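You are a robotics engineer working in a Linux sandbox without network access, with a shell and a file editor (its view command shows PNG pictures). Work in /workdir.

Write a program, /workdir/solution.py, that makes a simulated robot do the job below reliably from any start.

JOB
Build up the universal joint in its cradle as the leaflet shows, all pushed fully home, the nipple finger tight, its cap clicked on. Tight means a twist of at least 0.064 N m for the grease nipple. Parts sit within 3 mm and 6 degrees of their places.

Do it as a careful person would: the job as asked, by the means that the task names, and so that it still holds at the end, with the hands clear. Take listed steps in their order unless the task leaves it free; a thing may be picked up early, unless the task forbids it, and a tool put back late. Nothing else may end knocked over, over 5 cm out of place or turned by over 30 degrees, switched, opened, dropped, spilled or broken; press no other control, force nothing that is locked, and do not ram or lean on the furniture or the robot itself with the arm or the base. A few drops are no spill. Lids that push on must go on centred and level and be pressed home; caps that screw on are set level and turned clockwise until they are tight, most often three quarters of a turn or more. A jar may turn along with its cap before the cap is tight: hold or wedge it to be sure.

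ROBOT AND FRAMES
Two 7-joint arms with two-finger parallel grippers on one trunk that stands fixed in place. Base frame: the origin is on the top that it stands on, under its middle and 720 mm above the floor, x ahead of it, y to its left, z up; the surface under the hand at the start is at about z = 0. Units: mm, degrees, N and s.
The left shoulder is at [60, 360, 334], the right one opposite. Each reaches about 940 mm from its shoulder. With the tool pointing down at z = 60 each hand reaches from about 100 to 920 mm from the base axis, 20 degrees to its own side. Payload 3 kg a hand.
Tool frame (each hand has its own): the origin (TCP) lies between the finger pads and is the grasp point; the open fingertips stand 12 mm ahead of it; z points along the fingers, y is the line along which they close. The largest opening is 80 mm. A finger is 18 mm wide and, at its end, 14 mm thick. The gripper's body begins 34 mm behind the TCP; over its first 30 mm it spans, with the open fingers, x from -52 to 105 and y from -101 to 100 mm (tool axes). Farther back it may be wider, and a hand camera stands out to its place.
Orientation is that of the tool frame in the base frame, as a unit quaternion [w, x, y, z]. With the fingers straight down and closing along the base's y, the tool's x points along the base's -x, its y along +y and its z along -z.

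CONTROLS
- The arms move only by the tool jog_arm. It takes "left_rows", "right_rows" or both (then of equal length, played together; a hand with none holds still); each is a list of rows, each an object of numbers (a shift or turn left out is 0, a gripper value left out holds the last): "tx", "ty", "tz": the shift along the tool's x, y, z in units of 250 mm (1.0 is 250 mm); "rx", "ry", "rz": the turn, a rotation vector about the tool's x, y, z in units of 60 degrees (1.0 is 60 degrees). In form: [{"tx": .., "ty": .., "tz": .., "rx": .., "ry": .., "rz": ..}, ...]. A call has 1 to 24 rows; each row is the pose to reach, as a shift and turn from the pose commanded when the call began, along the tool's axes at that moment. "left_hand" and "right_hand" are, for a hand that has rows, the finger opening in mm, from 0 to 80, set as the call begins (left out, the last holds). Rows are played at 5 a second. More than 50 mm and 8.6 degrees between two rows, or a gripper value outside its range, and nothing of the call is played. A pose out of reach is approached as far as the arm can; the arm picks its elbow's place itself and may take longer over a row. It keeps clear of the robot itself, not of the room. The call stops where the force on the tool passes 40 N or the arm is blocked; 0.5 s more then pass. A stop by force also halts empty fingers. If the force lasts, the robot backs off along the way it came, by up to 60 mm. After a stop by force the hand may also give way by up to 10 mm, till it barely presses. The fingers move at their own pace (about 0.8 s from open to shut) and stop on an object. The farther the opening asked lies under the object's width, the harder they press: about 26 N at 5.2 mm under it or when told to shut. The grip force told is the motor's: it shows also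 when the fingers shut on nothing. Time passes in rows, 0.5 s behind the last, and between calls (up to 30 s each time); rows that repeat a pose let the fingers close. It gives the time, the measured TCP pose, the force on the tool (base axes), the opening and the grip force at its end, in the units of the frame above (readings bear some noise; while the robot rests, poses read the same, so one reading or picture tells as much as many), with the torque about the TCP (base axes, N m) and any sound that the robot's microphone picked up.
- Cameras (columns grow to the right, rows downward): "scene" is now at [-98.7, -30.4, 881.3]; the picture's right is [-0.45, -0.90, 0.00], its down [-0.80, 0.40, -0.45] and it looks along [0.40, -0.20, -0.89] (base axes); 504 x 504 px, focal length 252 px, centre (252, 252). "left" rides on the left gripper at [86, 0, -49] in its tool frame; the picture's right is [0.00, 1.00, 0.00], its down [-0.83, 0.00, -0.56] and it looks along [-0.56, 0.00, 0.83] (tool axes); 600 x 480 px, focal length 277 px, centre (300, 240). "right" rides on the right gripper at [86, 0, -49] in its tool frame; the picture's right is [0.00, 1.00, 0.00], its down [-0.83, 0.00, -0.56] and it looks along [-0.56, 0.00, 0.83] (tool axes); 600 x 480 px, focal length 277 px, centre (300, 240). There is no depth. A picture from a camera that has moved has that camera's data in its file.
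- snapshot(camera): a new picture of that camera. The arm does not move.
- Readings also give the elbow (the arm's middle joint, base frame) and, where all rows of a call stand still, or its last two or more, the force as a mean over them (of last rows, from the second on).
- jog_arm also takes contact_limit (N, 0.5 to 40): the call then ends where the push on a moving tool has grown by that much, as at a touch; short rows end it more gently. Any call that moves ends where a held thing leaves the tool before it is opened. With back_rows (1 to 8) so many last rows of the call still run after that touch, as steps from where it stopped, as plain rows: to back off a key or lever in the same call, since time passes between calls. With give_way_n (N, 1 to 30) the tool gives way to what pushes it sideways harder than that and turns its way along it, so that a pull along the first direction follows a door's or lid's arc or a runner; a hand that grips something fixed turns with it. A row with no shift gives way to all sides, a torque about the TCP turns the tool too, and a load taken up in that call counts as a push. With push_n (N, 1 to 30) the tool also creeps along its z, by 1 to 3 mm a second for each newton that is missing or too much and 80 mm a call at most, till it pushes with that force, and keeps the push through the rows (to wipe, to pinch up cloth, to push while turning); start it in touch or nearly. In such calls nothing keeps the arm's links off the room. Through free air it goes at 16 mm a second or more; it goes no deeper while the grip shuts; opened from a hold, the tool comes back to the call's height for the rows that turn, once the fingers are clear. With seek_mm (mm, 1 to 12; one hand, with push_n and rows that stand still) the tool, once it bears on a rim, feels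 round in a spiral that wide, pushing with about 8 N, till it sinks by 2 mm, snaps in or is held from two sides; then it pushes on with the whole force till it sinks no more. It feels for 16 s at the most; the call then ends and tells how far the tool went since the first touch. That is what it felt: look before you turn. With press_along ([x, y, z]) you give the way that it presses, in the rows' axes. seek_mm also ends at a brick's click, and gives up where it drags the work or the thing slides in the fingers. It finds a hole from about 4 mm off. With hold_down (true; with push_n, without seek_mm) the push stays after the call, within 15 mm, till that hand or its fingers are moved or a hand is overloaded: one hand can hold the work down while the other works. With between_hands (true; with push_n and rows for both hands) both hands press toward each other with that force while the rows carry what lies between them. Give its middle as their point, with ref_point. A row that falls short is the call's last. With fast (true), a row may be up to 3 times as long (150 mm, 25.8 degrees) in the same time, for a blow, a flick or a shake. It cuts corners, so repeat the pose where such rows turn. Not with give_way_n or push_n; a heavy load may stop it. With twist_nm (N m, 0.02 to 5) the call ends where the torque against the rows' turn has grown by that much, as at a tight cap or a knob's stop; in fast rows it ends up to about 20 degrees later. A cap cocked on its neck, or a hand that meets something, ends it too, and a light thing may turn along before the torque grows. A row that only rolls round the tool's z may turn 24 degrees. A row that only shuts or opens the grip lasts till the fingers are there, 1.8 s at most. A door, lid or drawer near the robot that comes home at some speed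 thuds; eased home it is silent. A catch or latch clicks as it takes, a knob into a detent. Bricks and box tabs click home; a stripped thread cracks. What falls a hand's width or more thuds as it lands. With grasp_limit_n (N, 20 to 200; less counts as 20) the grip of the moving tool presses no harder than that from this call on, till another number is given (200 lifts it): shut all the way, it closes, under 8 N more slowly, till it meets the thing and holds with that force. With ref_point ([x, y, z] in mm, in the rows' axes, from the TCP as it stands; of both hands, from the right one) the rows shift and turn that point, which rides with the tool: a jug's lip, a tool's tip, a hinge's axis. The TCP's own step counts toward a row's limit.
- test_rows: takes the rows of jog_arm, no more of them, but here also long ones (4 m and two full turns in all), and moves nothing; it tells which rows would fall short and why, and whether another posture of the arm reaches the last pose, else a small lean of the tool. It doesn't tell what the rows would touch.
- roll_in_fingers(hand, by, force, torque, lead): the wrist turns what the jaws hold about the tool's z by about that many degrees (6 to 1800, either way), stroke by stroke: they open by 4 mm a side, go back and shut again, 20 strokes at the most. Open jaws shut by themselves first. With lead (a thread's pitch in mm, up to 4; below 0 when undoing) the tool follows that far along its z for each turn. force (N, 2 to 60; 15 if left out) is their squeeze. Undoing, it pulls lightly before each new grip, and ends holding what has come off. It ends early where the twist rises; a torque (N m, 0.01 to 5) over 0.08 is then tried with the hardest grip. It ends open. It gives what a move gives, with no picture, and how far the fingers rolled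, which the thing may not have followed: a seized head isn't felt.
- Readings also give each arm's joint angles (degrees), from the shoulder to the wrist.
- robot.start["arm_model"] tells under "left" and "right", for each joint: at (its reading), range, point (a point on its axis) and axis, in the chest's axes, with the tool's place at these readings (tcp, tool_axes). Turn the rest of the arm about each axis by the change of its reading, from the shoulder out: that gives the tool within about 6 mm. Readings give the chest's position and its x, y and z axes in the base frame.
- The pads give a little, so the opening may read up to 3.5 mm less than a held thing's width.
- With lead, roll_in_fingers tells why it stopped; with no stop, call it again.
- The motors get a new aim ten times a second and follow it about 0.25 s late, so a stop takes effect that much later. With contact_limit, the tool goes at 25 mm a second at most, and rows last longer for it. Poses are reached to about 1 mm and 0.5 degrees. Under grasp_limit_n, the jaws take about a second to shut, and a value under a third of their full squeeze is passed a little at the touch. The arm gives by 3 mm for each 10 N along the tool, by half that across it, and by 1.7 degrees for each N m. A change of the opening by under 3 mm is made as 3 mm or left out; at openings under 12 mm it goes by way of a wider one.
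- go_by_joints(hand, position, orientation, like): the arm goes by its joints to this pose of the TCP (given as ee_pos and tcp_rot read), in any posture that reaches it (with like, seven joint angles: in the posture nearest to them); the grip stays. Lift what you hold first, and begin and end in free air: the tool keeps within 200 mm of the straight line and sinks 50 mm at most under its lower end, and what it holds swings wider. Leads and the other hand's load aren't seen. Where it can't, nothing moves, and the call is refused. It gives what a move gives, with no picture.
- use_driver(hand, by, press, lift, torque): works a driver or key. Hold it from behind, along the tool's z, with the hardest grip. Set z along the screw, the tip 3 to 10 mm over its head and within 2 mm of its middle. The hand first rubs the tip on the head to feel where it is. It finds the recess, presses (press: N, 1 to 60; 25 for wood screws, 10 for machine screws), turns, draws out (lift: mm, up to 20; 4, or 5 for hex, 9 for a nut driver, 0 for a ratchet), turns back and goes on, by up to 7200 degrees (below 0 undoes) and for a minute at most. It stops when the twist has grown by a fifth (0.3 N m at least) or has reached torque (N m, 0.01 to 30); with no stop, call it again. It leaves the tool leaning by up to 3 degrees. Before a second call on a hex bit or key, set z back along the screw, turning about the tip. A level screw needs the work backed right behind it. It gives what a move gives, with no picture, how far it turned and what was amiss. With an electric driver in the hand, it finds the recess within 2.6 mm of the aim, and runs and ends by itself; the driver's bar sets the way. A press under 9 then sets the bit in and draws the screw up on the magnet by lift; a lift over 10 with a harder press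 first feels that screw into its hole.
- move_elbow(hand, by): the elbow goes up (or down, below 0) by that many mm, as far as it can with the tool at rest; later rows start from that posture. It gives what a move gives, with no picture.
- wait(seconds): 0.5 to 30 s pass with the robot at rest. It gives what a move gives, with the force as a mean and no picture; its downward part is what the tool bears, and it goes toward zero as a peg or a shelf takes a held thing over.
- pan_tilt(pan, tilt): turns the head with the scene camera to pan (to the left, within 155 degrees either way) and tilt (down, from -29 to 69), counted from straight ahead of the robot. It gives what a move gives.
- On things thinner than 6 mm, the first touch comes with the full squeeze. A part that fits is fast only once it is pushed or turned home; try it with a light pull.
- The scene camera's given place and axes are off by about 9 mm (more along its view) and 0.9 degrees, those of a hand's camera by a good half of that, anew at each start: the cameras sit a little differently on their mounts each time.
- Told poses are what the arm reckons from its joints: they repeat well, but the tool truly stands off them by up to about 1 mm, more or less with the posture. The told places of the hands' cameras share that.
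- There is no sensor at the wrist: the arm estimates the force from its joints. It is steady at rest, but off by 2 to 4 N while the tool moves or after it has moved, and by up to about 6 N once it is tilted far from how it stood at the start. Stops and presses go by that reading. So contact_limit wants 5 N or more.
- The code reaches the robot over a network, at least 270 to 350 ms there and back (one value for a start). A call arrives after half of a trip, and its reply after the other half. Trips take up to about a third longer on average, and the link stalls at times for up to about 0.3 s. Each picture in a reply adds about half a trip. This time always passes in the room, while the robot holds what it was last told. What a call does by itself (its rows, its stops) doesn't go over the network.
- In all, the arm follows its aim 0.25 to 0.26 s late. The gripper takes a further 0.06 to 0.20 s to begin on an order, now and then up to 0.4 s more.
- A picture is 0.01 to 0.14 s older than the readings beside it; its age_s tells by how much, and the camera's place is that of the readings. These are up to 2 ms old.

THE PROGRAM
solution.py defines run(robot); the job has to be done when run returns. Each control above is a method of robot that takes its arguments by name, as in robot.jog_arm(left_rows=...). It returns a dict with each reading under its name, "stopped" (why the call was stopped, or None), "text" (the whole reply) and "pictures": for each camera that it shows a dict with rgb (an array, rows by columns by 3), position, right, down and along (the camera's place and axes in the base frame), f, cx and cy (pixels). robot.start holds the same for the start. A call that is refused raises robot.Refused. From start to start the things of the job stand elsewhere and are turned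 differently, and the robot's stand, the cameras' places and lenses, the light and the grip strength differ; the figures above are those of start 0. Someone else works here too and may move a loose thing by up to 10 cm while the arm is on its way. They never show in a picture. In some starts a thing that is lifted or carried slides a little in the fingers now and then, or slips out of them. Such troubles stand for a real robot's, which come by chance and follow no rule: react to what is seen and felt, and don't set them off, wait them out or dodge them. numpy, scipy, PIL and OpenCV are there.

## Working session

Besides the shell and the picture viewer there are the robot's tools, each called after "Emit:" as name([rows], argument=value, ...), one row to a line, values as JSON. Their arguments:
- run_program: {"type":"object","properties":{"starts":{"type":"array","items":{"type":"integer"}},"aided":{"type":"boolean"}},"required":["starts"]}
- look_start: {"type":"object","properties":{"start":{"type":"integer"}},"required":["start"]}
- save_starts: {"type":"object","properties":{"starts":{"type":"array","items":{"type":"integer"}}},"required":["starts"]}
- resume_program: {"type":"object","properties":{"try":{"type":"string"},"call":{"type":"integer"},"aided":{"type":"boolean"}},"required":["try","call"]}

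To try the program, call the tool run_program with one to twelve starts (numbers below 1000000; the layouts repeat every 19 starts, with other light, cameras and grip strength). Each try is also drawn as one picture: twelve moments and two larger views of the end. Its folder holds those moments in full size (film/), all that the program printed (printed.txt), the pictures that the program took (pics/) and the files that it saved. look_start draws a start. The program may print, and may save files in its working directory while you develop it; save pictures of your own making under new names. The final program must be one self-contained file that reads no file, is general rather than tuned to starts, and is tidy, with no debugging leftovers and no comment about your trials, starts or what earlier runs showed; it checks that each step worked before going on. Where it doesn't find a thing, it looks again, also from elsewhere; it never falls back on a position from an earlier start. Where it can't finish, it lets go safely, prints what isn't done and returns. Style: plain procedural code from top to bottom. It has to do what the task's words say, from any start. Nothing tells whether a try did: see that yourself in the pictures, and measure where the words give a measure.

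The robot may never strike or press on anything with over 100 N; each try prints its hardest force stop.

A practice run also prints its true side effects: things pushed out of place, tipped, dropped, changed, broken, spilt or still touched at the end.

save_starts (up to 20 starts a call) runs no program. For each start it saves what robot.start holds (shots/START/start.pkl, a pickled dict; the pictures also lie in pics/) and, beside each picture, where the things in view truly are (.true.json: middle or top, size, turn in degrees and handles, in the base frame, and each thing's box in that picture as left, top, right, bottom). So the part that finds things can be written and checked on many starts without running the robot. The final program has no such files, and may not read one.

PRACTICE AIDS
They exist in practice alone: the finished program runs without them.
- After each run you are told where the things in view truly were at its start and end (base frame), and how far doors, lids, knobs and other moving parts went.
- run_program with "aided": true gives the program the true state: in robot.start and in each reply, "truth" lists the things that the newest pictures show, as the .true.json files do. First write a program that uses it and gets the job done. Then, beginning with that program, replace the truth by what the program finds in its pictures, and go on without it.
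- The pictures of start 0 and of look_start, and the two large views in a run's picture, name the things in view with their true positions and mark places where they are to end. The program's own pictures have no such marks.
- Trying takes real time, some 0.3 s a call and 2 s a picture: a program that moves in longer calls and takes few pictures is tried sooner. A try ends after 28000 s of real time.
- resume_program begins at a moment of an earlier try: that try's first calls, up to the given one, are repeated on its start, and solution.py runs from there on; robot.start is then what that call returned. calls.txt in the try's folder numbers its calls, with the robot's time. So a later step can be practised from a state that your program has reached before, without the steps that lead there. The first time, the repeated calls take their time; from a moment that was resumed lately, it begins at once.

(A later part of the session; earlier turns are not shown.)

View /workdir/m1.png

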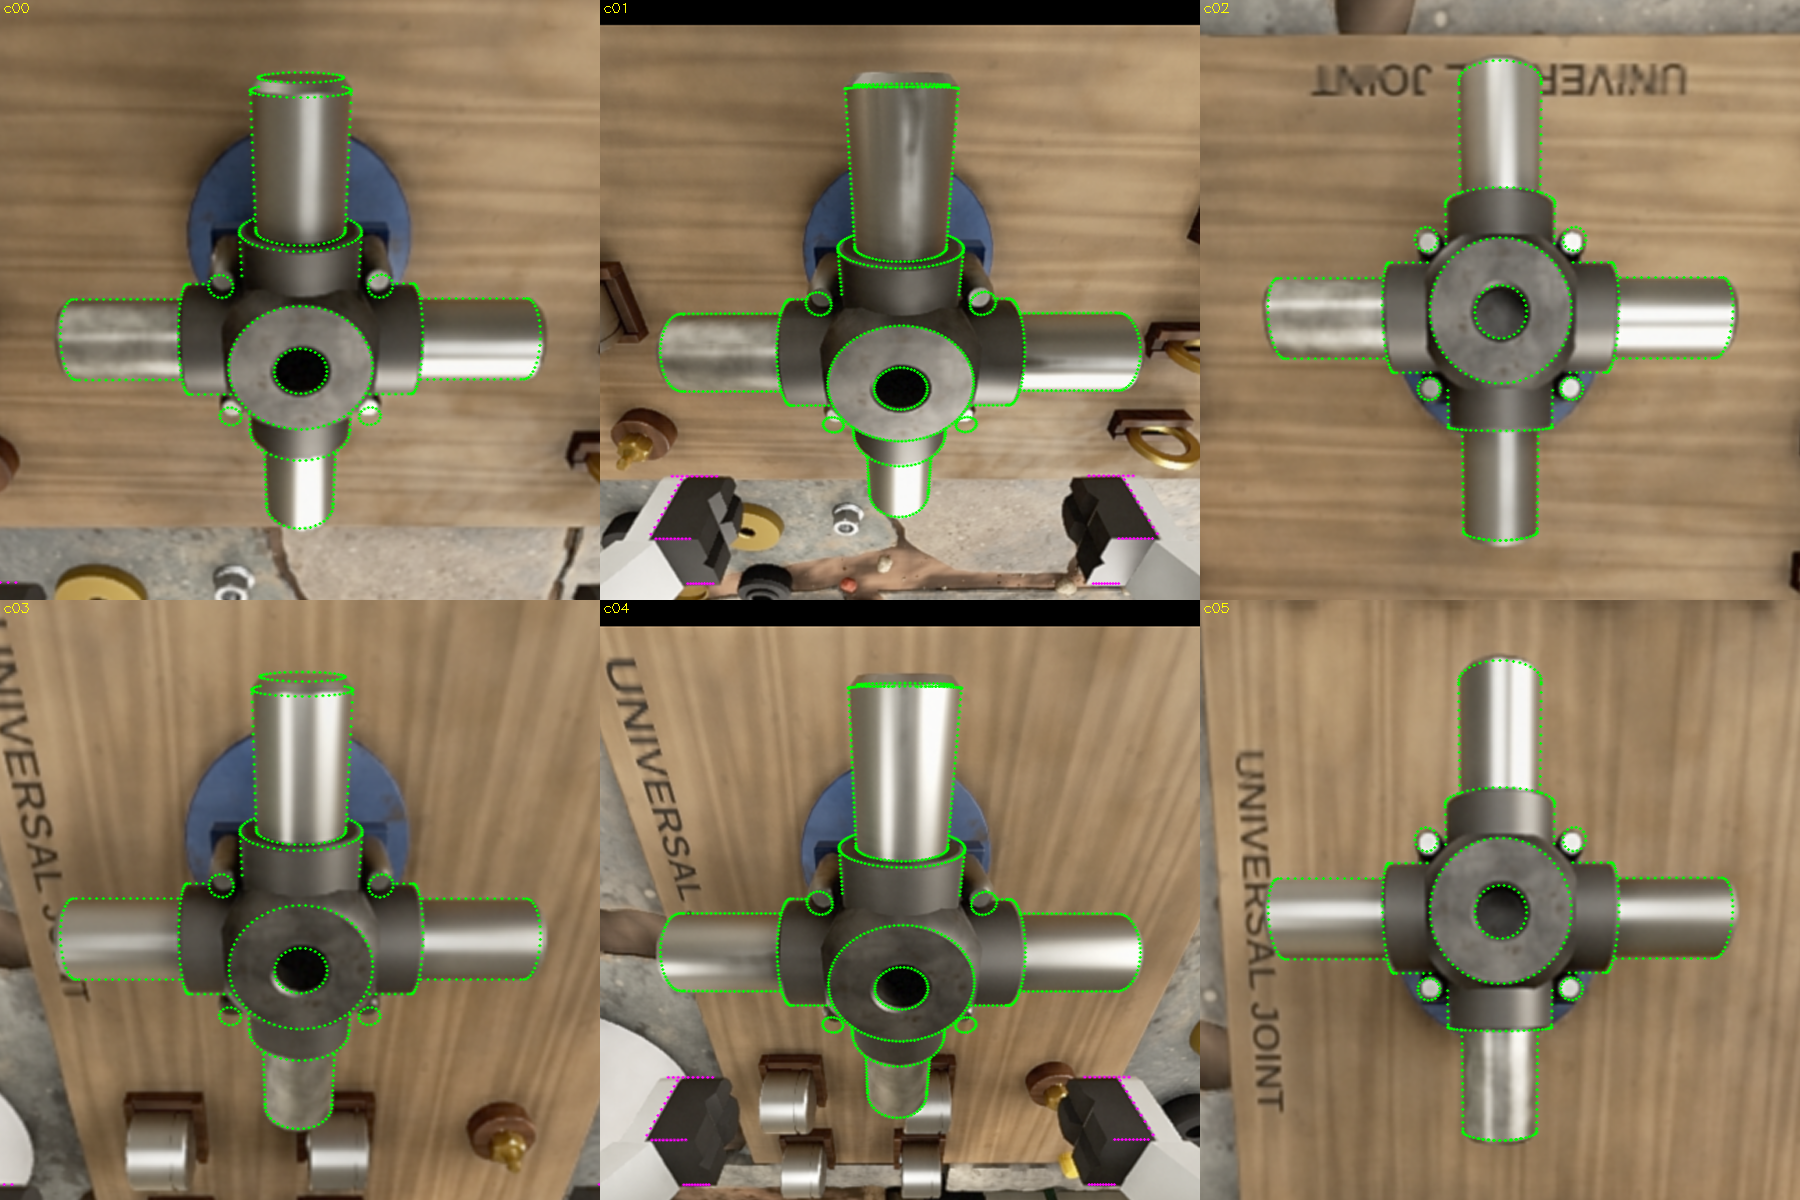

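```bash
cd /workdir; ls; ls src dev; wc -l src/*; cat src/10_geometry.py src/20_arm.py
```

```text
__pycache__
dev
m1.png
m2.png
pics
runs
shots
solution.py
src
start0
dev:
ba.py
cal_left0.pkl
dv.py
e1.py
edge.py
exp.sh
fake.py
geo2.py
geo_cross.py
geo_fing.py
ik.py
kin.py
layouts.py
lib0.py
lib1.py
mont.py
t.py

src:
10_geometry.py
20_arm.py
30_room.py
40_motion.py
50_vision.py
dev_helpers.py
   66 src/10_geometry.py
  126 src/20_arm.py
   66 src/30_room.py
  182 src/40_motion.py
  198 src/50_vision.py
   19 src/dev_helpers.py
  657 total
"""Builds up the universal joint: dust rings, seals, needle cups, grease nipple, dust cap.

Lengths are in mm and angles in degrees. A pose is a pair (position, rotation matrix) in the base frame.
"""
import itertools

import cv2
import numpy as np
from scipy.optimize import least_squares
from scipy.spatial.transform import Rotation

X, Y, Z = np.eye(3)
HANDS = ("left", "right")
STATE = {}


# ---------------------------------------------------------------- geometry

def unit(v):
    v = np.asarray(v, float)
    return v / np.maximum(np.linalg.norm(v, axis=-1, keepdims=True), 1e-9)


def length(v):
    return np.linalg.norm(v, axis=-1)


def turn(vector):
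    """Rotation matrices of rotation vectors."""
    return Rotation.from_rotvec(np.asarray(vector, float), degrees=True).as_matrix()


def turn_vector(matrix):
    return Rotation.from_matrix(matrix).as_rotvec(degrees=True)


def about(axis, angles):
    """Rotation matrices about one of the coordinate axes."""
    return turn(np.multiply.outer(angles, axis))


def swing(a, b):
    """The smallest rotation that takes direction a to direction b."""
    normal = np.cross(unit(a), unit(b))
    return turn(unit(normal) * np.degrees(np.arctan2(length(normal), unit(a) @ unit(b))))


def angle_between(a, b):
    return np.degrees(np.arccos(np.clip(unit(a) @ unit(b), -1, 1)))


def compose(a, b):
    return a[0] + a[1] @ b[0], a[1] @ b[1]


def inverse(a):
    return -a[1].T @ a[0], a[1].T


def shifted(pose, by):
    return pose[0] + by, pose[1]


def place(pose, points):
    return pose[0] + np.asarray(points, float) @ pose[1].T


# ---------------------------------------------------------------- the arms

# The left arm is reckoned as the mirror image of the right one.
MIRROR = {"left": np.diag([1.0, -1.0, 1.0]), "right": np.eye(3)}
DOWN = np.diag([-1.0, 1.0, -1.0])
UPPER_ARM = np.array([82.5, 0.0, 316.0])
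FOREARM = np.array([-82.5, 0.0, 384.0])
WRIST_TO_TCP = np.array([88.0, 0.0, -207.0])
LIMITS = np.array([[-164, 164], [-99, 99], [-164, 164], [6, 174], [-164, 164], [-33, 179], [-209, 119]], float)
PARKED = {"left": np.array([-10, -20, 0, 125, 0, 75, -10.0]), "right": np.array([15, -45, 0, 110, 0, 115, 0.0])}
FINGERTIP = 12.0
PAD_HALF_WIDTH = 8.6

# Balls (x, y, z, radius) that fill the links, each in its own frame.
SHOULDER_BALLS = [(0, -65, 0, 60), (0, 0, 0, 60), (0, 65, 0, 60)]
UPPER_BALLS = [(0, 0, 70, 58), (0, 0, 140, 58), (0, 0, 210, 58), (82, -55, 316, 58), (82, 55, 316, 58)]
FOREARM_BALLS = [(-82, 0, 100, 58), (-82, 0, 170, 56), (-82, 0, 240, 50)]
WRIST_BALLS = [(0, y, z, 48) for y in (-60, 60) for z in (-80, 0)]
FLANGE_BALLS = [(88, 0, z, 45) for z in (40, 0, -40, -80)]
HAND_BALLS = ([(x, y, -46, 12) for x in (-12, 12) for y in np.linspace(-90, 90, 19)]
              + [(0, y, -74, 29) for y in np.linspace(-75, 75, 7)]
              + [(94, 0, -70, 22), (55, 0, -80, 20), (-38, 0, -66, 20), (0, -62, -122, 26), (0, 62, -122, 26)])


def finger_balls(opening):
    pads = [(x, y, z, 3) for x in (-6, 0, 6) for y in (3, 11.4) for z in (9, 3, -3)]
    shanks = [(0, 13, -14, 10), (0, 17, -26, 11)]
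    return np.array([(x, side * (y + opening / 2), z, r) for side in (-1, 1) for x, y, z, r in pads + shanks])


def link_frames(hand, joints):
    """Origins and axes of shoulder, upper arm, forearm, wrist, flange and tool for many postures."""
    q = np.atleast_2d(joints)
    shoulder = np.tile(STATE["shoulder"][hand] @ MIRROR[hand], (len(q), 1))
    r1 = about(Z, q[:, 0])
    r3 = r1 @ about(Y, q[:, 1]) @ about(Z, q[:, 2])
    r4 = r3 @ about(Y, q[:, 3])
    r5 = r4 @ about(Z, q[:, 4])
    r6 = r5 @ about(Y, q[:, 5] - 180)
    elbow = shoulder + r3 @ UPPER_ARM
    wrist = elbow + r4 @ FOREARM
    frames = [(shoulder, r1), (shoulder, r3), (elbow, r4), (wrist, r5), (wrist, r6),
              (wrist + r6 @ WRIST_TO_TCP, r6 @ about(Z, -q[:, 6]) @ DOWN)]
    return [(p @ MIRROR[hand], MIRROR[hand] @ r @ MIRROR[hand]) for p, r in frames]


def tool_at(hand, joints):
    position, axes = link_frames(hand, joints)[-1]
    return position[0], axes[0]


def postures(hand, pose):
    """The joint angles that reach a tool pose, sampled along the last joint."""
    mirror = MIRROR[hand]
    q7 = np.arange(LIMITS[6, 0], LIMITS[6, 1], 2.5)
    r6 = mirror @ pose[1] @ mirror @ DOWN @ about(Z, q7)
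    wrist = mirror @ (pose[0] - STATE["shoulder"][hand]) - r6 @ WRIST_TO_TCP
    upper, fore = length(UPPER_ARM), length(FOREARM)
    cosine = (upper ** 2 + fore ** 2 - length(wrist) ** 2) / (2 * upper * fore)
    q4 = 180 - np.degrees(np.arccos(np.clip(cosine, -1, 1))) + angle_between(UPPER_ARM, FOREARM)
    from_forearm = about(Y, -q4) @ UPPER_ARM + FOREARM
    from_flange = np.einsum("nji,nj->ni", r6, wrist)
    sine = from_flange[:, 1] / from_forearm[:, 0]
    possible = (abs(cosine) < 1) & (abs(sine) < 1)
    roll = np.degrees(np.arcsin(np.clip(sine, -1, 1)))
    found = []
    for q5 in (-roll, roll % 360 - 180):
        from_wrist = np.einsum("nji,nj->ni", about(Z, q5), from_forearm)
        bend = np.degrees(np.arctan2(from_wrist[:, 0], from_wrist[:, 2])
                          - np.arctan2(from_flange[:, 0], from_flange[:, 2]))
        r3 = r6 @ about(Y, -bend) @ about(Z, -q5) @ about(Y, -q4)
        for sign in (1, -1):
            shoulder = np.degrees([np.arctan2(sign * r3[:, 1, 2], sign * r3[:, 0, 2]),
                                   sign * np.arccos(np.clip(r3[:, 2, 2], -1, 1)),
                                   np.arctan2(sign * r3[:, 2, 1], -sign * r3[:, 2, 0])])
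            found.append(np.c_[shoulder.T, q4, q5, bend % 360 - 180, q7][possible])
    found = np.vstack(found)
    return found[joint_room(found) > 2]


def joint_room(joints):
    """Degrees left to the nearest joint limit or to the stretched elbow."""
    room = np.minimum(joints - LIMITS[:, 0], LIMITS[:, 1] - joints).min(axis=-1)
    return np.minimum(room, joints[..., 3] - 38)


def balls_of(frames, groups):
    """Centres (postures, balls, 3) and radii of groups of balls that ride on these frames."""
    groups = [np.array(group, float) for group in groups]
    centres = [p[:, None] + group[:, :3] @ r.transpose(0, 2, 1) for (p, r), group in zip(frames, groups)]
    return np.concatenate(centres, axis=1), np.concatenate([group[:, 3] for group in groups])


def ball_gap(a, b):
    """The smallest gap between two sets of balls, for each posture."""
    square = (a[0] ** 2).sum(-1)[:, :, None] + (b[0] ** 2).sum(-1)[:, None] - 2 * a[0] @ b[0].transpose(0, 2, 1)
    return (np.sqrt(np.maximum(square, 0)) - a[1][:, None] - b[1]).min(axis=(1, 2))


def cylinder_gap(balls, cylinders):
    """The smallest gap between balls and cylinders (centre, axis, half length, radius), for each posture."""
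    centre, axis, half, radius = (np.array(column, float) for column in zip(*cylinders))
    along = balls[0] @ axis.T - (centre * axis).sum(1)
    square = (balls[0] ** 2).sum(-1)[..., None] - 2 * balls[0] @ centre.T + (centre ** 2).sum(1)
    axial, radial = abs(along) - half, np.sqrt(np.maximum(square - along ** 2, 0)) - radius
    gap = np.hypot(np.maximum(axial, 0), np.maximum(radial, 0)) + np.minimum(np.maximum(axial, radial), 0)
    return (gap - balls[1][:, None]).min(axis=(1, 2))


def robot_gap(hand, frames, other_joints):
    """How clear an arm is of itself, the bases, the mast and the other arm."""
    links = [SHOULDER_BALLS, UPPER_BALLS, FOREARM_BALLS, WRIST_BALLS, FLANGE_BALLS, HAND_BALLS[::3] + HAND_BALLS[-5:]]
    fixed = [((-60, 0, 450), Z, 450, 60)]
    for x, y, z in STATE["shoulder"].values():
        fixed += [((x, y, z - 100), Z, 100, 55), ((x, y, z - 260), Z, 74, 78)]
    outer = balls_of(frames[2:], links[2:])
    other = balls_of(link_frames(other_hand(hand), other_joints), links)
    return np.min([cylinder_gap(outer, fixed),
                   ball_gap(balls_of(frames[3:], links[3:]), balls_of(frames[:2], links[:2])),
                   ball_gap(balls_of(frames[1:], links[1:]), other)], axis=0)


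def other_hand(hand):
    return HANDS[hand == "left"]
```

```bash
cd /workdir; cat src/30_room.py src/40_motion.py
```

```text
# ---------------------------------------------------------------- the kit

# The kit's frame lies in the middle of the cross: z up, x the way that the closed ends of the cups face.
BOARD_TOP = -79.0
BOARD_CORNERS = np.array([[-120.0, -264.0], [160.0, 256.0]])
JOURNALS = np.array([-X, -Y, Y, X])
JOURNAL_END = 64.0
CROSS_TOP = 17.0
CROSS_CYLINDERS = ([((0, 0, -76), Z, 3, 42), ((0, 0, -45), Z, 28, 28), ((0, 0, 0), Z, CROSS_TOP, 22)]
                   + [((0, 0, 0), axis, half, radius) for axis in (X, Y) for half, radius in ((64, 11), (31, 15))]
                   + [((x, y, -5), Z, 14, 3) for x in (-19.5, 19.5) for y in (-19.5, 19.5)])

# For each kind of part: its radius, half its length, and how far from the middle of the cross it sits when home.
RADIUS = {"dust ring": 18.0, "seal": 17.5, "cup": 19.0, "nipple": 8.5, "cap": 7.0}
HALF = {"dust ring": 2.5, "seal": 3.0, "cup": 13.5, "nipple": 13.0, "cap": 7.0}
HOME = {"dust ring": 33.5, "seal": 39.0, "cup": 55.5, "nipple": 22.0, "cap": 32.0}
HOLDERS = {"dust ring": [(x, 149.0, -61.0) for x in (-75.0, -17.0, 41.0, 99.0)],
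           "seal": [(x, 229.0, -61.5) for x in (-75.0, -17.0, 41.0, 99.0)],
           "cup": [(x, y, -60.0) for x in (-65.0, 20.0) for y in (-149.0, -229.0)],
           "nipple": [(105.0, -150.0, -61.0)]}


def obstacles(without=None):
    """The cross, the holders and the parts, as cylinders."""
    kit = STATE["kit"]
    slots = [((x, y, BOARD_TOP + 1), Y, 20, 9) for x, y, _ in HOLDERS["dust ring"] + HOLDERS["seal"]]
    stands = [((x, y, BOARD_TOP + 6), Z, 7, 14) for x, y, _ in HOLDERS["nipple"]]
    fixed = [(place(kit, centre), kit[1] @ axis, half, radius)
             for centre, axis, half, radius in CROSS_CYLINDERS + slots + stands]
    return fixed + [(part["centre"], part["axis"], HALF[part["kind"]], RADIUS[part["kind"]])
                    for part in STATE["parts"] if part is not without and part["where"] != "hand"]


def off_board(points):
    """How far points lie beside the board."""
    flat = place(inverse(STATE["kit"]), points)[..., :2]
    return length(flat - np.clip(flat, *BOARD_CORNERS))


def ground_gap(balls, clutter):
    """The gap to the board and to whatever may stand round it, the higher the farther off."""
    height = STATE["kit"][0][2] + BOARD_TOP + np.clip(1.3 * (off_board(balls[0]) - 25), 0, clutter)
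    return (balls[0][..., 2] - balls[1] - height).min(axis=1)


def grasp_gap(poses, opening, without=None):
    """How clear the hand is of the kit in these poses; below zero it would touch."""
    frame = [tuple(np.array(column) for column in zip(*poses))]
    body, fingers = balls_of(frame, [HAND_BALLS]), balls_of(frame, [finger_balls(opening)])
    things = obstacles(without)
    if cylinder_gap(fingers, things).min() < 0:
        return -1.0
    return min(cylinder_gap(body, things).min(), ground_gap(body, 15).min()) - 3


def travel_slack(hand, joints):
    """For many postures, how much more room there is than travelling needs: to the kit, and to the robot."""
    frames = link_frames(hand, joints)
    load = [(0, 0, 22, 22)] if STATE["held"][hand] else []
    tool = np.vstack([HAND_BALLS, finger_balls(reading(hand, "opening"))[::2]] + load)
    balls = balls_of(frames[3:], [WRIST_BALLS, FLANGE_BALLS, tool])
    reach = 800 - length(frames[-1][0][:, :2] - STATE["kit"][0][:2] * 0.5)
    room = np.min([cylinder_gap(balls, obstacles()), ground_gap(balls, 265), reach], axis=0)
    return np.c_[room - 30, robot_gap(hand, frames, reading(other_hand(hand), "joint angles")) - 40]


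# ---------------------------------------------------------------- moving

def reading(hand, name):
    return np.array(STATE["readings"][f"{hand}_{name}"], float)


def tool_pose(hand):
    w, x, y, z = reading(hand, "tcp_rot")
    return reading(hand, "ee_pos"), Rotation.from_quat([x, y, z, w]).as_matrix()


def aimed_pose(hand):
    """The pose that the arm was last told to hold; rows count from there."""
    return STATE["aim"].get(hand) or tool_pose(hand)


def rows_to(hand, poses):
    rows = []
    for pose in poses:
        shift, axes = compose(inverse(aimed_pose(hand)), pose)
        values = np.r_[shift / 250, turn_vector(axes) / 60]
        rows.append(dict(zip(("tx", "ty", "tz", "rx", "ry", "rz"), values.tolist())))
    return rows


def line(start, end, step):
    spin = turn_vector(end[1] @ start[1].T)
    count = int(max(length(end[0] - start[0]) / step, length(spin) / 8)) + 1
    return [(start[0] + (end[0] - start[0]) * k, turn(spin * k) @ start[1]) for k in np.arange(1, count + 1) / count]


def jog(robot, hand, poses, opening=None, **options):
    """Plays poses as rows. Tells whether the last one was reached."""
    if opening is not None:
        options[f"{hand}_hand"] = float(opening)
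    reply = robot.jog_arm(**{f"{hand}_rows": rows_to(hand, poses)}, **options)
    STATE["readings"] = reply
    reached = not reply["stopped"] and length(tool_pose(hand)[0] - poses[-1][0]) < 6
    STATE["aim"][hand] = poses[-1] if reached and "push_n" not in options else None
    debug('jog', hand, reply)  # DEV
    return reached


def move(robot, hand, pose, step=30.0, opening=None, **options):
    """Moves the tool in a straight line. Tells whether it got there."""
    poses = line(aimed_pose(hand), pose, step) + [pose]
    return all(jog(robot, hand, poses[k:k + 24], opening, **options) for k in range(0, len(poses), 24))


def set_fingers(robot, hand, opening, **options):
    jog(robot, hand, [aimed_pose(hand)] * 5, opening, **options)
    return float(reading(hand, "opening"))


def go_by_joints(robot, hand, joints):
    position, axes = tool_at(hand, joints)
    x, y, z, w = Rotation.from_matrix(axes).as_quat().tolist()
    try:
        reply = robot.go_by_joints(hand=hand, position=position.tolist(), orientation=[w, x, y, z],
                                   like=joints.tolist())
    except robot.Refused as e:  # DEV
        print('   refused', joints.round(), e)  # DEV
        return False  # DEV
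    except robot.Refused:
        return False
    STATE["readings"] = reply
    STATE["aim"][hand] = None
    debug('goq', hand, reply, joints)  # DEV
    return not reply["stopped"] and abs(reading(hand, "joint angles") - joints).max() < 25


def find_route(hand, start, goal, seed):
    """Postures that lead from start to goal with room to spare, or None."""
    ends = np.array([start, goal])
    at_ends = travel_slack(hand, ends) - 2

    def free(a, b):
        joints = np.linspace(a, b, int(abs(b - a).max() / 2.5) + 2)
        needed = (at_ends + 0.3 * length(joints[:, None] - ends)[..., None]).min(axis=1)
        return (travel_slack(hand, joints) >= np.minimum(needed, 0)).all()

    def walk_back(node):
        return [node[0]] + (walk_back(node[1]) if node[1] else [])

    random = np.random.default_rng(seed)
    trees = [[(start, None)], [(goal, None)]]
    path = [start, goal] if seed == 0 and free(start, goal) else None
    for count in range(1500):
        if path:
            break
        side = count % 2
        aim = start + (goal - start) * random.random() + random.normal(0, 15 + count / 20, 7)
        aim = np.clip(aim, LIMITS[:, 0] + 4, LIMITS[:, 1] - 4)
        near = min(trees[side], key=lambda node: length(node[0] - aim))
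        new = near[0] + (aim - near[0]) * min(1, 35 / length(aim - near[0]))
        if free(near[0], new):
            trees[side].append((new, near))
            across = min(trees[1 - side], key=lambda node: length(node[0] - new))
            if free(new, across[0]):
                path = (walk_back(trees[side][-1])[::-1] + walk_back(across))[::1 - 2 * side]
    if path is None:
        return None
    route, at = [], 0
    while at < len(path) - 1:
        ahead = next(k for k in range(len(path) - 1, at, -1) if k == at + 1 or free(path[at], path[k]))
        route += list(np.linspace(path[at], path[ahead], int(abs(path[ahead] - path[at]).max() / 45) + 2)[1:])
        at = ahead
    return route


def travel(robot, hand, joints):
    """Takes an arm to a posture through free air. Tells whether it got there."""
    for seed in range(3):
        start = reading(hand, "joint angles")
        route = find_route(hand, start, joints, seed)
        if route is None:
            return False
        if all(go_by_joints(robot, hand, waypoint) for waypoint in route):
            return True
    return False


def park(robot, hand):
    return abs(reading(hand, "joint angles") - PARKED[hand]).max() < 10 or travel(robot, hand, PARKED[hand])


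# ---------------------------------------------------------------- choosing how to reach
# A stroke is a list of tool poses: the arm travels to the first by its joints and goes on by rows.

def ease(hand, joints):
    """1 where a posture leaves plenty of room, 0 or less where it leaves none."""
    gap = robot_gap(hand, link_frames(hand, joints), PARKED[other_hand(hand)])
    return np.minimum(np.minimum((gap - 10) / 40, (joint_room(joints) - 3) / 15), 1)


def ways_to_play(hand, stroke):
    """Clearly different postures in which to begin a stroke, as (merit, posture), the best first."""
    first = joints = postures(hand, stroke[0])
    if not len(first):
        return []
    merit = ease(hand, first)
    for pose in stroke[1:]:
        ahead = postures(hand, pose)
        if not len(ahead):
            return []
        steps = length(joints[:, None] - ahead)
        joints = ahead[steps.argmin(axis=1)]
        merit = np.minimum(merit, np.where(steps.min(axis=1) < 60, ease(hand, joints), 0))
    feasible = merit > 0
    merit -= abs(first[:, [1, 2, 4]]) @ [0.001, 0.001, 0.001]
    ways = []
    for k in np.argsort(-merit):
        if feasible[k] and len(ways) < 3 and all(length(first[k] - way[1]) > 60 for way in ways):
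            ways.append((merit[k], first[k]))
    return ways


def merit_of(hand, stroke, opening, without=None):
    """How well a hand can play a stroke: about 1 at best, None if it cannot."""
    gap = grasp_gap(stroke, opening, without)
    ways = ways_to_play(hand, stroke) if gap > 0 else []
    if not ways:
        return None
    return ways[0][0] - max(0, 1 - gap / 8) / 2 - angle_between(stroke[-1][1][:, 2], -Z) / 250


def test_stroke(robot, hand, poses):
    return robot.test_rows(**{f"{hand}_rows": rows_to(hand, poses)})["text"]


def begin_stroke(robot, hand, stroke):
    """Takes the hand to the first pose of a stroke, in a posture from which the robot can play the rest."""
    park(robot, other_hand(hand))
    for _, joints in ways_to_play(hand, stroke):
        if travel(robot, hand, joints):
            text = test_stroke(robot, hand, stroke)
            if "short" not in text:
                return True
            print('   stroke refused', joints.round(), text)  # DEV
    return False
```

```bash
cd /workdir; cat src/50_vision.py; cat dev/dv.py dev/geo2.py dev/fake.py dev/exp.sh src/dev_helpers.py 2>/dev/null || cat dev_helpers.py
```

```text
# ---------------------------------------------------------------- seeing
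# Things are modelled as tubes (centre, axis, half length, outer radius, inner radius), and found by
# laying the rims and sides of the tubes on the edges in a picture.

NOMINAL_MOUNT = (np.array([86.0, 0.0, -49.3]), about(Y, -34.2) @ about(Z, 90))

# Edges of a finger in the tool frame, y counted from the face of its pad.
FINGER_EDGES = np.array([[(8.6, 9.5, -4), (8.6, 9.5, 9)], [(8.6, 2, 10), (8.6, 12, 10)],
                         [(8.6, 1.5, -5), (8.6, 8, -5)], [(-8.6, 1.5, -5), (-8.6, 7, -5)]])
FINGER_HULLS = ([(x, y, z) for x in (-9, 9) for y in (0, 14.5) for z in (-5, 10.5)],
                [(x, y, z) for x in (-10.5, 10.5) for y, z in ((9, -5), (15, -5), (28, -20), (8, -34), (28, -34))])


def told_camera(picture):
    axes = np.array([picture["right"], picture["down"], picture["along"]], float).T
    return np.array(picture["position"], float), Rotation.from_matrix(axes).as_matrix()


def view_of(hand, picture):
    tool = shifted(compose(told_camera(picture), inverse(NOMINAL_MOUNT)), -STATE["told offset"][hand])
    return {"hand": hand, "tool": tool, "opening": float(reading(hand, "opening")), "focal": picture["f"],
            "middle": np.array([picture["cx"], picture["cy"]]) - 0.5,
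            "image": cv2.GaussianBlur(np.asarray(picture["rgb"], np.float32), (0, 0), 0.6)}


def take_view(robot, hand):
    view = view_of(hand, robot.snapshot(camera=hand)["pictures"][hand])
    keep(view)  # DEV
    return view


def camera_of(view):
    return compose(view["tool"], STATE["mount"][view["hand"]])


def project(view, points):
    local = place(inverse(camera_of(view)), points)
    return local[..., :2] / np.maximum(local[..., 2:], 1.0) * view["focal"] + view["middle"]


def sample(image, pixels):
    """Values of an image at an array of pixels; black outside it."""
    flat = np.clip(pixels.reshape(-1, 2), -9, 9999).astype(np.float32)
    grid = np.resize(flat, (len(flat) // 1000 + 1, 1000, 2))
    values = cv2.remap(image, grid, None, cv2.INTER_LINEAR).reshape(-1, image.shape[2])
    return values[:len(flat)].reshape(pixels.shape[:-1] + image.shape[2:])


def in_sight(view, pixels):
    """Which pixels lie in the picture and clear of the fingers."""
    if "clear" not in view:
        clear = np.zeros(view["image"].shape[:2], np.uint8)
        clear[3:-3, 3:-3] = 1
        for side, hull in itertools.product((-1, 1), FINGER_HULLS):
            corners = place(view["tool"], (np.array(hull) + Y * view["opening"] / 2) * [1, side, 1])
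            cv2.fillConvexPoly(clear, cv2.convexHull(project(view, corners).round().astype(np.int32)), 0)
        view["clear"] = cv2.erode(clear, np.ones((3, 3), np.uint8)).astype(np.float32)[..., None]
    return sample(view["clear"], pixels)[..., 0] > 0.9


def moved(tubes, pose):
    return [(place(pose, centre), pose[1] @ axis, *sizes) for centre, axis, *sizes in tubes]


def hidden(points, eye, tubes):
    """Which points cannot be seen from the eye for these tubes."""
    centre, axis, half, outer, inner = (np.array(column, float) for column in zip(*tubes))
    start, ray = points[:, None] - centre, (eye - points)[:, None]
    along, rate = (start * axis).sum(-1), (ray * axis).sum(-1) + 1e-9
    ends = (np.multiply.outer([-1, 1], half - 0.1)[:, None] - along) / rate
    first, last = np.maximum(ends.min(axis=0), 0), np.minimum(ends.max(axis=0), 1)
    start, ray = start - along[..., None] * axis, ray - rate[..., None] * axis
    nearest = np.clip(-(start * ray).sum(-1) / ((ray * ray).sum(-1) + 1e-9), first, last)
    radii = [length(start + ray * t[..., None]) for t in (nearest, first, last)]
    return ((first < last) & (radii[0] < outer - 0.1) & (np.maximum(radii[1], radii[2]) > inner + 0.1)).any(axis=1)


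def outline(view, tubes, cover=()):
    """Points and directions of the visible rims and sides of tubes."""
    eye = camera_of(view)[0]
    points, tangents = [], []
    for centre, axis, half, outer, inner in tubes:
        sideways = eye - centre - axis * ((eye - centre) @ axis) + 1e-6
        near, side = unit(sideways), unit(np.cross(axis, sideways))
        spacing = max(length(eye - centre) / 90, 0.8)
        for radius in (outer, inner) if inner else (outer,):
            angles = np.linspace(0, 2 * np.pi, 2 * int(np.pi * radius / spacing) + 8, endpoint=False)
            radial = np.outer(np.cos(angles), near) + np.outer(np.sin(angles), side)
            for end in (-half, half) if half > 1 else (half * np.sign((eye - centre) @ axis),):
                points.append(centre + end * axis + radius * radial)
                tangents.append(np.cross(axis, radial))
        if half > 1.5 and length(sideways) > outer:
            cosine = outer / length(sideways)
            run = np.outer(np.linspace(0.8 - half, half - 0.8, int(2 * half / spacing) + 1), axis)
            for sine in (-np.sqrt(1 - cosine ** 2), np.sqrt(1 - cosine ** 2)):
                points.append(centre + run + outer * (cosine * near + sine * side))
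                tangents.append(np.tile(axis, (len(run), 1)))
    points, tangents = np.vstack(points), np.vstack(tangents)
    seen = in_sight(view, project(view, points)) & ~hidden(points, eye, list(tubes) + list(cover))
    return points[seen], tangents[seen]


def normals_of(view, points, tangents):
    return unit(project(view, points + 0.1 * tangents) - project(view, points))[..., ::-1] * [1, -1]


def find_edges(view, points, tangents, reach):
    """For each point, the best edge across its line within reach: its pixel, its normal and a weight."""
    pixels, normals = project(view, points), normals_of(view, points, tangents)
    across = np.arange(-reach - 1, reach + 1.01, 0.5)
    comb = pixels[:, None] + across[:, None] * normals[:, None]
    profile = sum(sample(view["image"], comb + k * normals[:, None, ::-1] * [1, -1]) for k in (-1.5, 0, 1.5)) / 3
    slope = length(profile[:, 2:] - profile[:, :-2])
    before, at, after = slope[:, :-2], slope[:, 1:-1], slope[:, 2:]
    score = np.where((at > before) & (at >= after), np.sqrt(at) * np.exp(-(across[2:-2] / reach) ** 2), 0)
    best = np.arange(len(points)), score.argmax(axis=1)
    offset = across[2:-2][best[1]] + 0.25 * (before - after)[best] / np.minimum((before - 2 * at + after)[best], -1e-6)
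    weight = np.where(score[best] > 0, np.clip(at[best] / 15, 0, 1), 0)
    return pixels + np.clip(offset, -reach, reach)[:, None] * normals, normals, weight


def misfit(view, points, edges):
    return ((project(view, points) - edges[0]) * edges[1]).sum(axis=1) * edges[2]


def support(view, tubes, cover=()):
    """The share of the visible outline that lies on edges; 0 if hardly any of it is visible."""
    points, tangents = outline(view, tubes, cover)
    if len(points) < 12:
        return 0.0
    pixels, _, weight = find_edges(view, points, tangents, 2.5)
    return float(np.mean((length(pixels - project(view, points)) < 1.2) * np.clip(weight * 2.5 - 0.5, 0, 1)))


def edge_scores(view, points, tangents, blur):
    """For many sets of points, how strongly edges run through them in the directions of the tangents."""
    if blur not in view:
        gx, gy = (cv2.Sobel(view["image"], cv2.CV_32F, *order) / 8 for order in ((1, 0), (0, 1)))
        xx, yy, xy = (gx * gx).sum(-1), (gy * gy).sum(-1), (gx * gy).sum(-1)
        field = np.dstack([xx - yy, 2 * xy]) / (xx + yy + 30)[..., None]
        view[blur] = cv2.GaussianBlur(field, (0, 0), blur)
    normals = normals_of(view, points, tangents)
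    doubled = np.stack([normals[..., 0] ** 2 - normals[..., 1] ** 2, 2 * normals[..., 0] * normals[..., 1]], axis=-1)
    return (sample(view[blur], project(view, points)) * doubled).sum(axis=-1).mean(axis=-1)


def grid(spans, step):
    """All offsets within these spans."""
    return np.array(list(itertools.product(*(np.arange(-(span // step), span // step + 1) * step for span in spans))))


def best_shift(view, tubes, shifts, cover=(), blur=1.0):
    """The shift that lays the outline of the tubes best on the picture."""
    points, tangents = outline(view, tubes, cover)
    if len(points) < 12:
        return np.zeros(3)
    thin = len(points) // 200 + 1
    return shifts[edge_scores(view, points[::thin] + shifts[:, None], tangents[::thin], blur).argmax()]


def nudged(pose, change):
    return compose(pose, (change[:3], turn(change[3:])))


def fit_pose(views, tubes, pose, spread, cover=(), reaches=(4, 2.5, 1.5), prior=None):
    """Refines the pose of a model. Spread tells how far it may shift and turn from the prior, in its own axes."""
    prior = prior or pose
    shift, axes = compose(inverse(prior), pose)
    change = np.r_[shift, turn_vector(axes)]
    for reach in reaches:
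        pose = nudged(prior, change)
        found = []
        for view in views:
            points, tangents = outline(view, moved(tubes, pose), cover)
            if len(points):
                found.append((view, place(inverse(pose), points), find_edges(view, points, tangents, reach)))

        def residuals(trial):
            errors = np.concatenate([[0]] + [misfit(view, place(nudged(prior, trial), local), edges)
                                             for view, local, edges in found])
            return np.r_[softened(errors, reach / 4), trial / spread]

        change = least_squares(residuals, change, max_nfev=6).x
    return nudged(prior, change)


def softened(errors, scale):
    """Residuals in which far edges count for little."""
    return np.sign(errors) * scale * np.sqrt(np.log1p((errors / scale) ** 2))


def finger_outline(view):
    ends = FINGER_EDGES + Y * view["opening"] / 2
    points = np.vstack([np.linspace(a, b, 10) * [1, side, 1] for side in (-1, 1) for a, b in ends])
    tangents = np.vstack([np.tile(unit(b - a), (10, 1)) for side in (-1, 1) for a, b in ends])
    return place(view["tool"], points), tangents @ view["tool"][1].T

import sys,pickle,glob,time,os
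for f in sorted(glob.glob('/workdir/src/[0-8]*.py'))+['/workdir/src/dev_helpers.py','/workdir/dev/fake.py']: exec(compile(open(f).read(),f,'exec'))
np.set_printoptions(precision=2,suppress=True,linewidth=200)
def old_view(f,h):
    p,r,t=pickle.load(open(f,'rb')); STATE['readings']=r; v=view_of(h,p); v['name']=f; return v
def start_offsets(s):
    st=pickle.load(open(f'/workdir/shots/{s}/start.pkl','rb')); STATE['readings']=st
    STATE['told offset']={h:compose(told_camera(st['pictures'][h]),inverse(NOMINAL_MOUNT))[0]-reading(h,'ee_pos') for h in HANDS}
    STATE['mount']={h:NOMINAL_MOUNT for h in HANDS}; return st
def load(f,state=True):
    v,st=pickle.load(open(f,'rb')); v['image']=v['image'].astype(np.float32); v['name']=f
    if state: STATE.clear(); STATE.update(st)
    return v
def draw(v,*sets,sc=3,box=None,size=None,gam=.7,text=None):
    im=(255*(np.clip(v['image'],0,255)[:,:,::-1]/255.)**gam).astype(np.uint8)
    U=[project(v,P) for P in sets if len(P)]
    if box is None and size and U:
        c=(U[0].min(0)+U[0].max(0))/2; r=max((U[0].max(0)-U[0].min(0)).max()/2*1.25,25); box=[c[0]-r,c[1]-r,c[0]+r,c[1]+r]
    if box is None: box=[0,0,600,480]
    if size: sc=size/(box[2]-box[0])
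    M=np.array([[sc,0,-box[0]*sc],[0,sc,-box[1]*sc]]); im=cv2.warpAffine(im,M,(round((box[2]-box[0])*sc),round((box[3]-box[1])*sc)),flags=cv2.INTER_CUBIC)
    for u,c in zip(U,((0,255,0),(255,0,255),(255,255,0))):
        for x,y in (u-box[:2])*sc: cv2.circle(im,(int(x*8),int(y*8)),7,c,-1,cv2.LINE_AA,3)
    cv2.putText(im,text or os.path.basename(v.get('name',''))[:-4],(3,12),0,.45,(0,255,255),1)
    return im
def sheet(ims,cols,name='/workdir/m1.png'):
    H=max(i.shape[0] for i in ims);W=max(i.shape[1] for i in ims); M=np.zeros(((len(ims)+cols-1)//cols*H,cols*W,3),np.uint8)
    for k,i in enumerate(ims): M[k//cols*H:k//cols*H+i.shape[0],k%cols*W:k%cols*W+i.shape[1]]=i
    cv2.imwrite(name,M)
exec(open('/workdir/dev/dv.py').read())
fake_state(); start_offsets(0); print(STATE['told offset'],NOMINAL_MOUNT[1])
V=[old_view(f,'left') for f in sorted(glob.glob('runs/003_start0/c[0-9]*.pkl'))]
V+=[old_view(f'runs/012_start0/nip_high.pkl','left')]*0
c,_=pickle.load(open('dev/cal_left0.pkl','rb')); STATE['mount']['left']=nudged(NOMINAL_MOUNT,c)
def cross():
    T=[]
    for a in JOURNALS: T+=[(a*46,a,15.5,11,0),(a*63,a,1,9.2,0),(a*20,a,10.5,15,0)]
    T+=[(Z*16,Z,1,18,6.6)]
    T+=[(np.array([x,y,8.]),Z,1,3,0) for x in (-19.5,19.5) for y in (-19.5,19.5)]
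    return T
COV=[(Z*0,Z,12,21,0),(Z*0,Z,15,19,0),(Z*0,Z,7,23.5,0)]+[(np.array([x,y,-5.]),Z,13,3,0) for x in (-19.5,19.5) for y in (-19.5,19.5)]
kit=STATE['kit']; t0=time.time()
kit=fit_pose(V,cross(),kit,np.array([3,3,3,.3,.3,3]),moved(COV,kit)); print(kit[0],turn_vector(kit[1]),time.time()-t0)
ims=[]
for v in V:
    k=fit_pose([v],cross(),kit,np.array([3,3,3,.1,.1,3]),moved(COV,kit))
    print(v['name'],k[0]-kit[0],turn_vector(k[1]),support(v,moved(cross(),k),moved(COV,k)),length(camera_of(v)[0]-kit[0]))
    ims.append(draw(v,outline(v,moved(cross(),k),moved(COV,k))[0],finger_outline(v)[0],size=600))
sheet(ims[:6],3)
def fake_state(dx=0,dy=0,start=None):
    STATE.update(shoulder={'left':np.array([60,360,334.]),'right':np.array([60,-360,334.])},aim={},held={'left':None,'right':None},
        kit=(np.array([280.+dx,-186.2+dy,94.2]),np.eye(3)))
    STATE['parts']=[dict(kind=k,centre=place(STATE['kit'],c),axis=Z if k=='nipple' else X,where='holder') for k in HOLDERS for c in HOLDERS[k]]
    STATE['readings']=start or {'left_joint angles':PARKED['left'],'right_joint angles':PARKED['right'],'left_opening':20,'right_opening':20}
#!/bin/bash
# usage: dev/exp.sh experiment.py  -> solution.py made of the sources (without the main part) and the experiment
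cd /workdir
cat $(ls src/[0-8]*.py) src/dev_helpers.py dev/fake.py $1 > solution.py
python3 -m py_compile solution.py
import pickle, time  # DEV
STD=('stopped','text','t','chest position','chest axes','head pan, tilt','truth','pictures','taken','stops so far')  # DEV
VERBOSE=[1]  # DEV
def debug(tag,hand,r,joints=None):  # DEV
    ex={k:v for k,v in r.items() if k not in STD and not k.startswith('left_') and not k.startswith('right_') and 'joints allow' not in k}  # DEV
    if VERBOSE[0] or ex or r['stopped']:  # DEV
        print('  ',tag,hand,r['t'],r[hand+'_ee_pos'],'F',r[hand+'_wrist_force'],'op',r[hand+'_opening'],r[hand+'_grip_force'],'J',[round(v) for v in r[hand+'_joint angles']],'' if joints is None else (np.array(r[hand+'_joint angles'])-joints).round().astype(int).tolist(),ex or '',(r['stopped'] or '')[:70])  # DEV
def snap(robot,h,name):  # DEV
    r=robot.snapshot(camera=h)  # DEV
    pickle.dump((r['pictures'][h],{k:v for k,v in STATE['readings'].items() if k!='pictures'},r.get('truth')),open(name+'.pkl','wb'))  # DEV
    return r  # DEV
def near(r,p,d=30):  # DEV
    return [(t['name'],t['centre'],t['yaw'],t['tilt']) for t in r.get('truth') or [] if np.linalg.norm(np.array(t['centre'])-p)<d]  # DEV
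KEPT=[0]  # DEV
def keep(view):  # DEV
    KEPT[0]+=1; view['n']=KEPT[0]  # DEV
    v={k:x for k,x in view.items()}; v['image']=np.clip(view['image']+.5,0,255).astype(np.uint8)  # DEV
    st={k:x for k,x in STATE.items() if k!='readings'}; st['readings']={k:x for k,x in STATE['readings'].items() if k not in ('pictures','truth')}  # DEV
    pickle.dump((v,st),open(f'v{KEPT[0]:03d}.pkl','wb'))  # DEV
```

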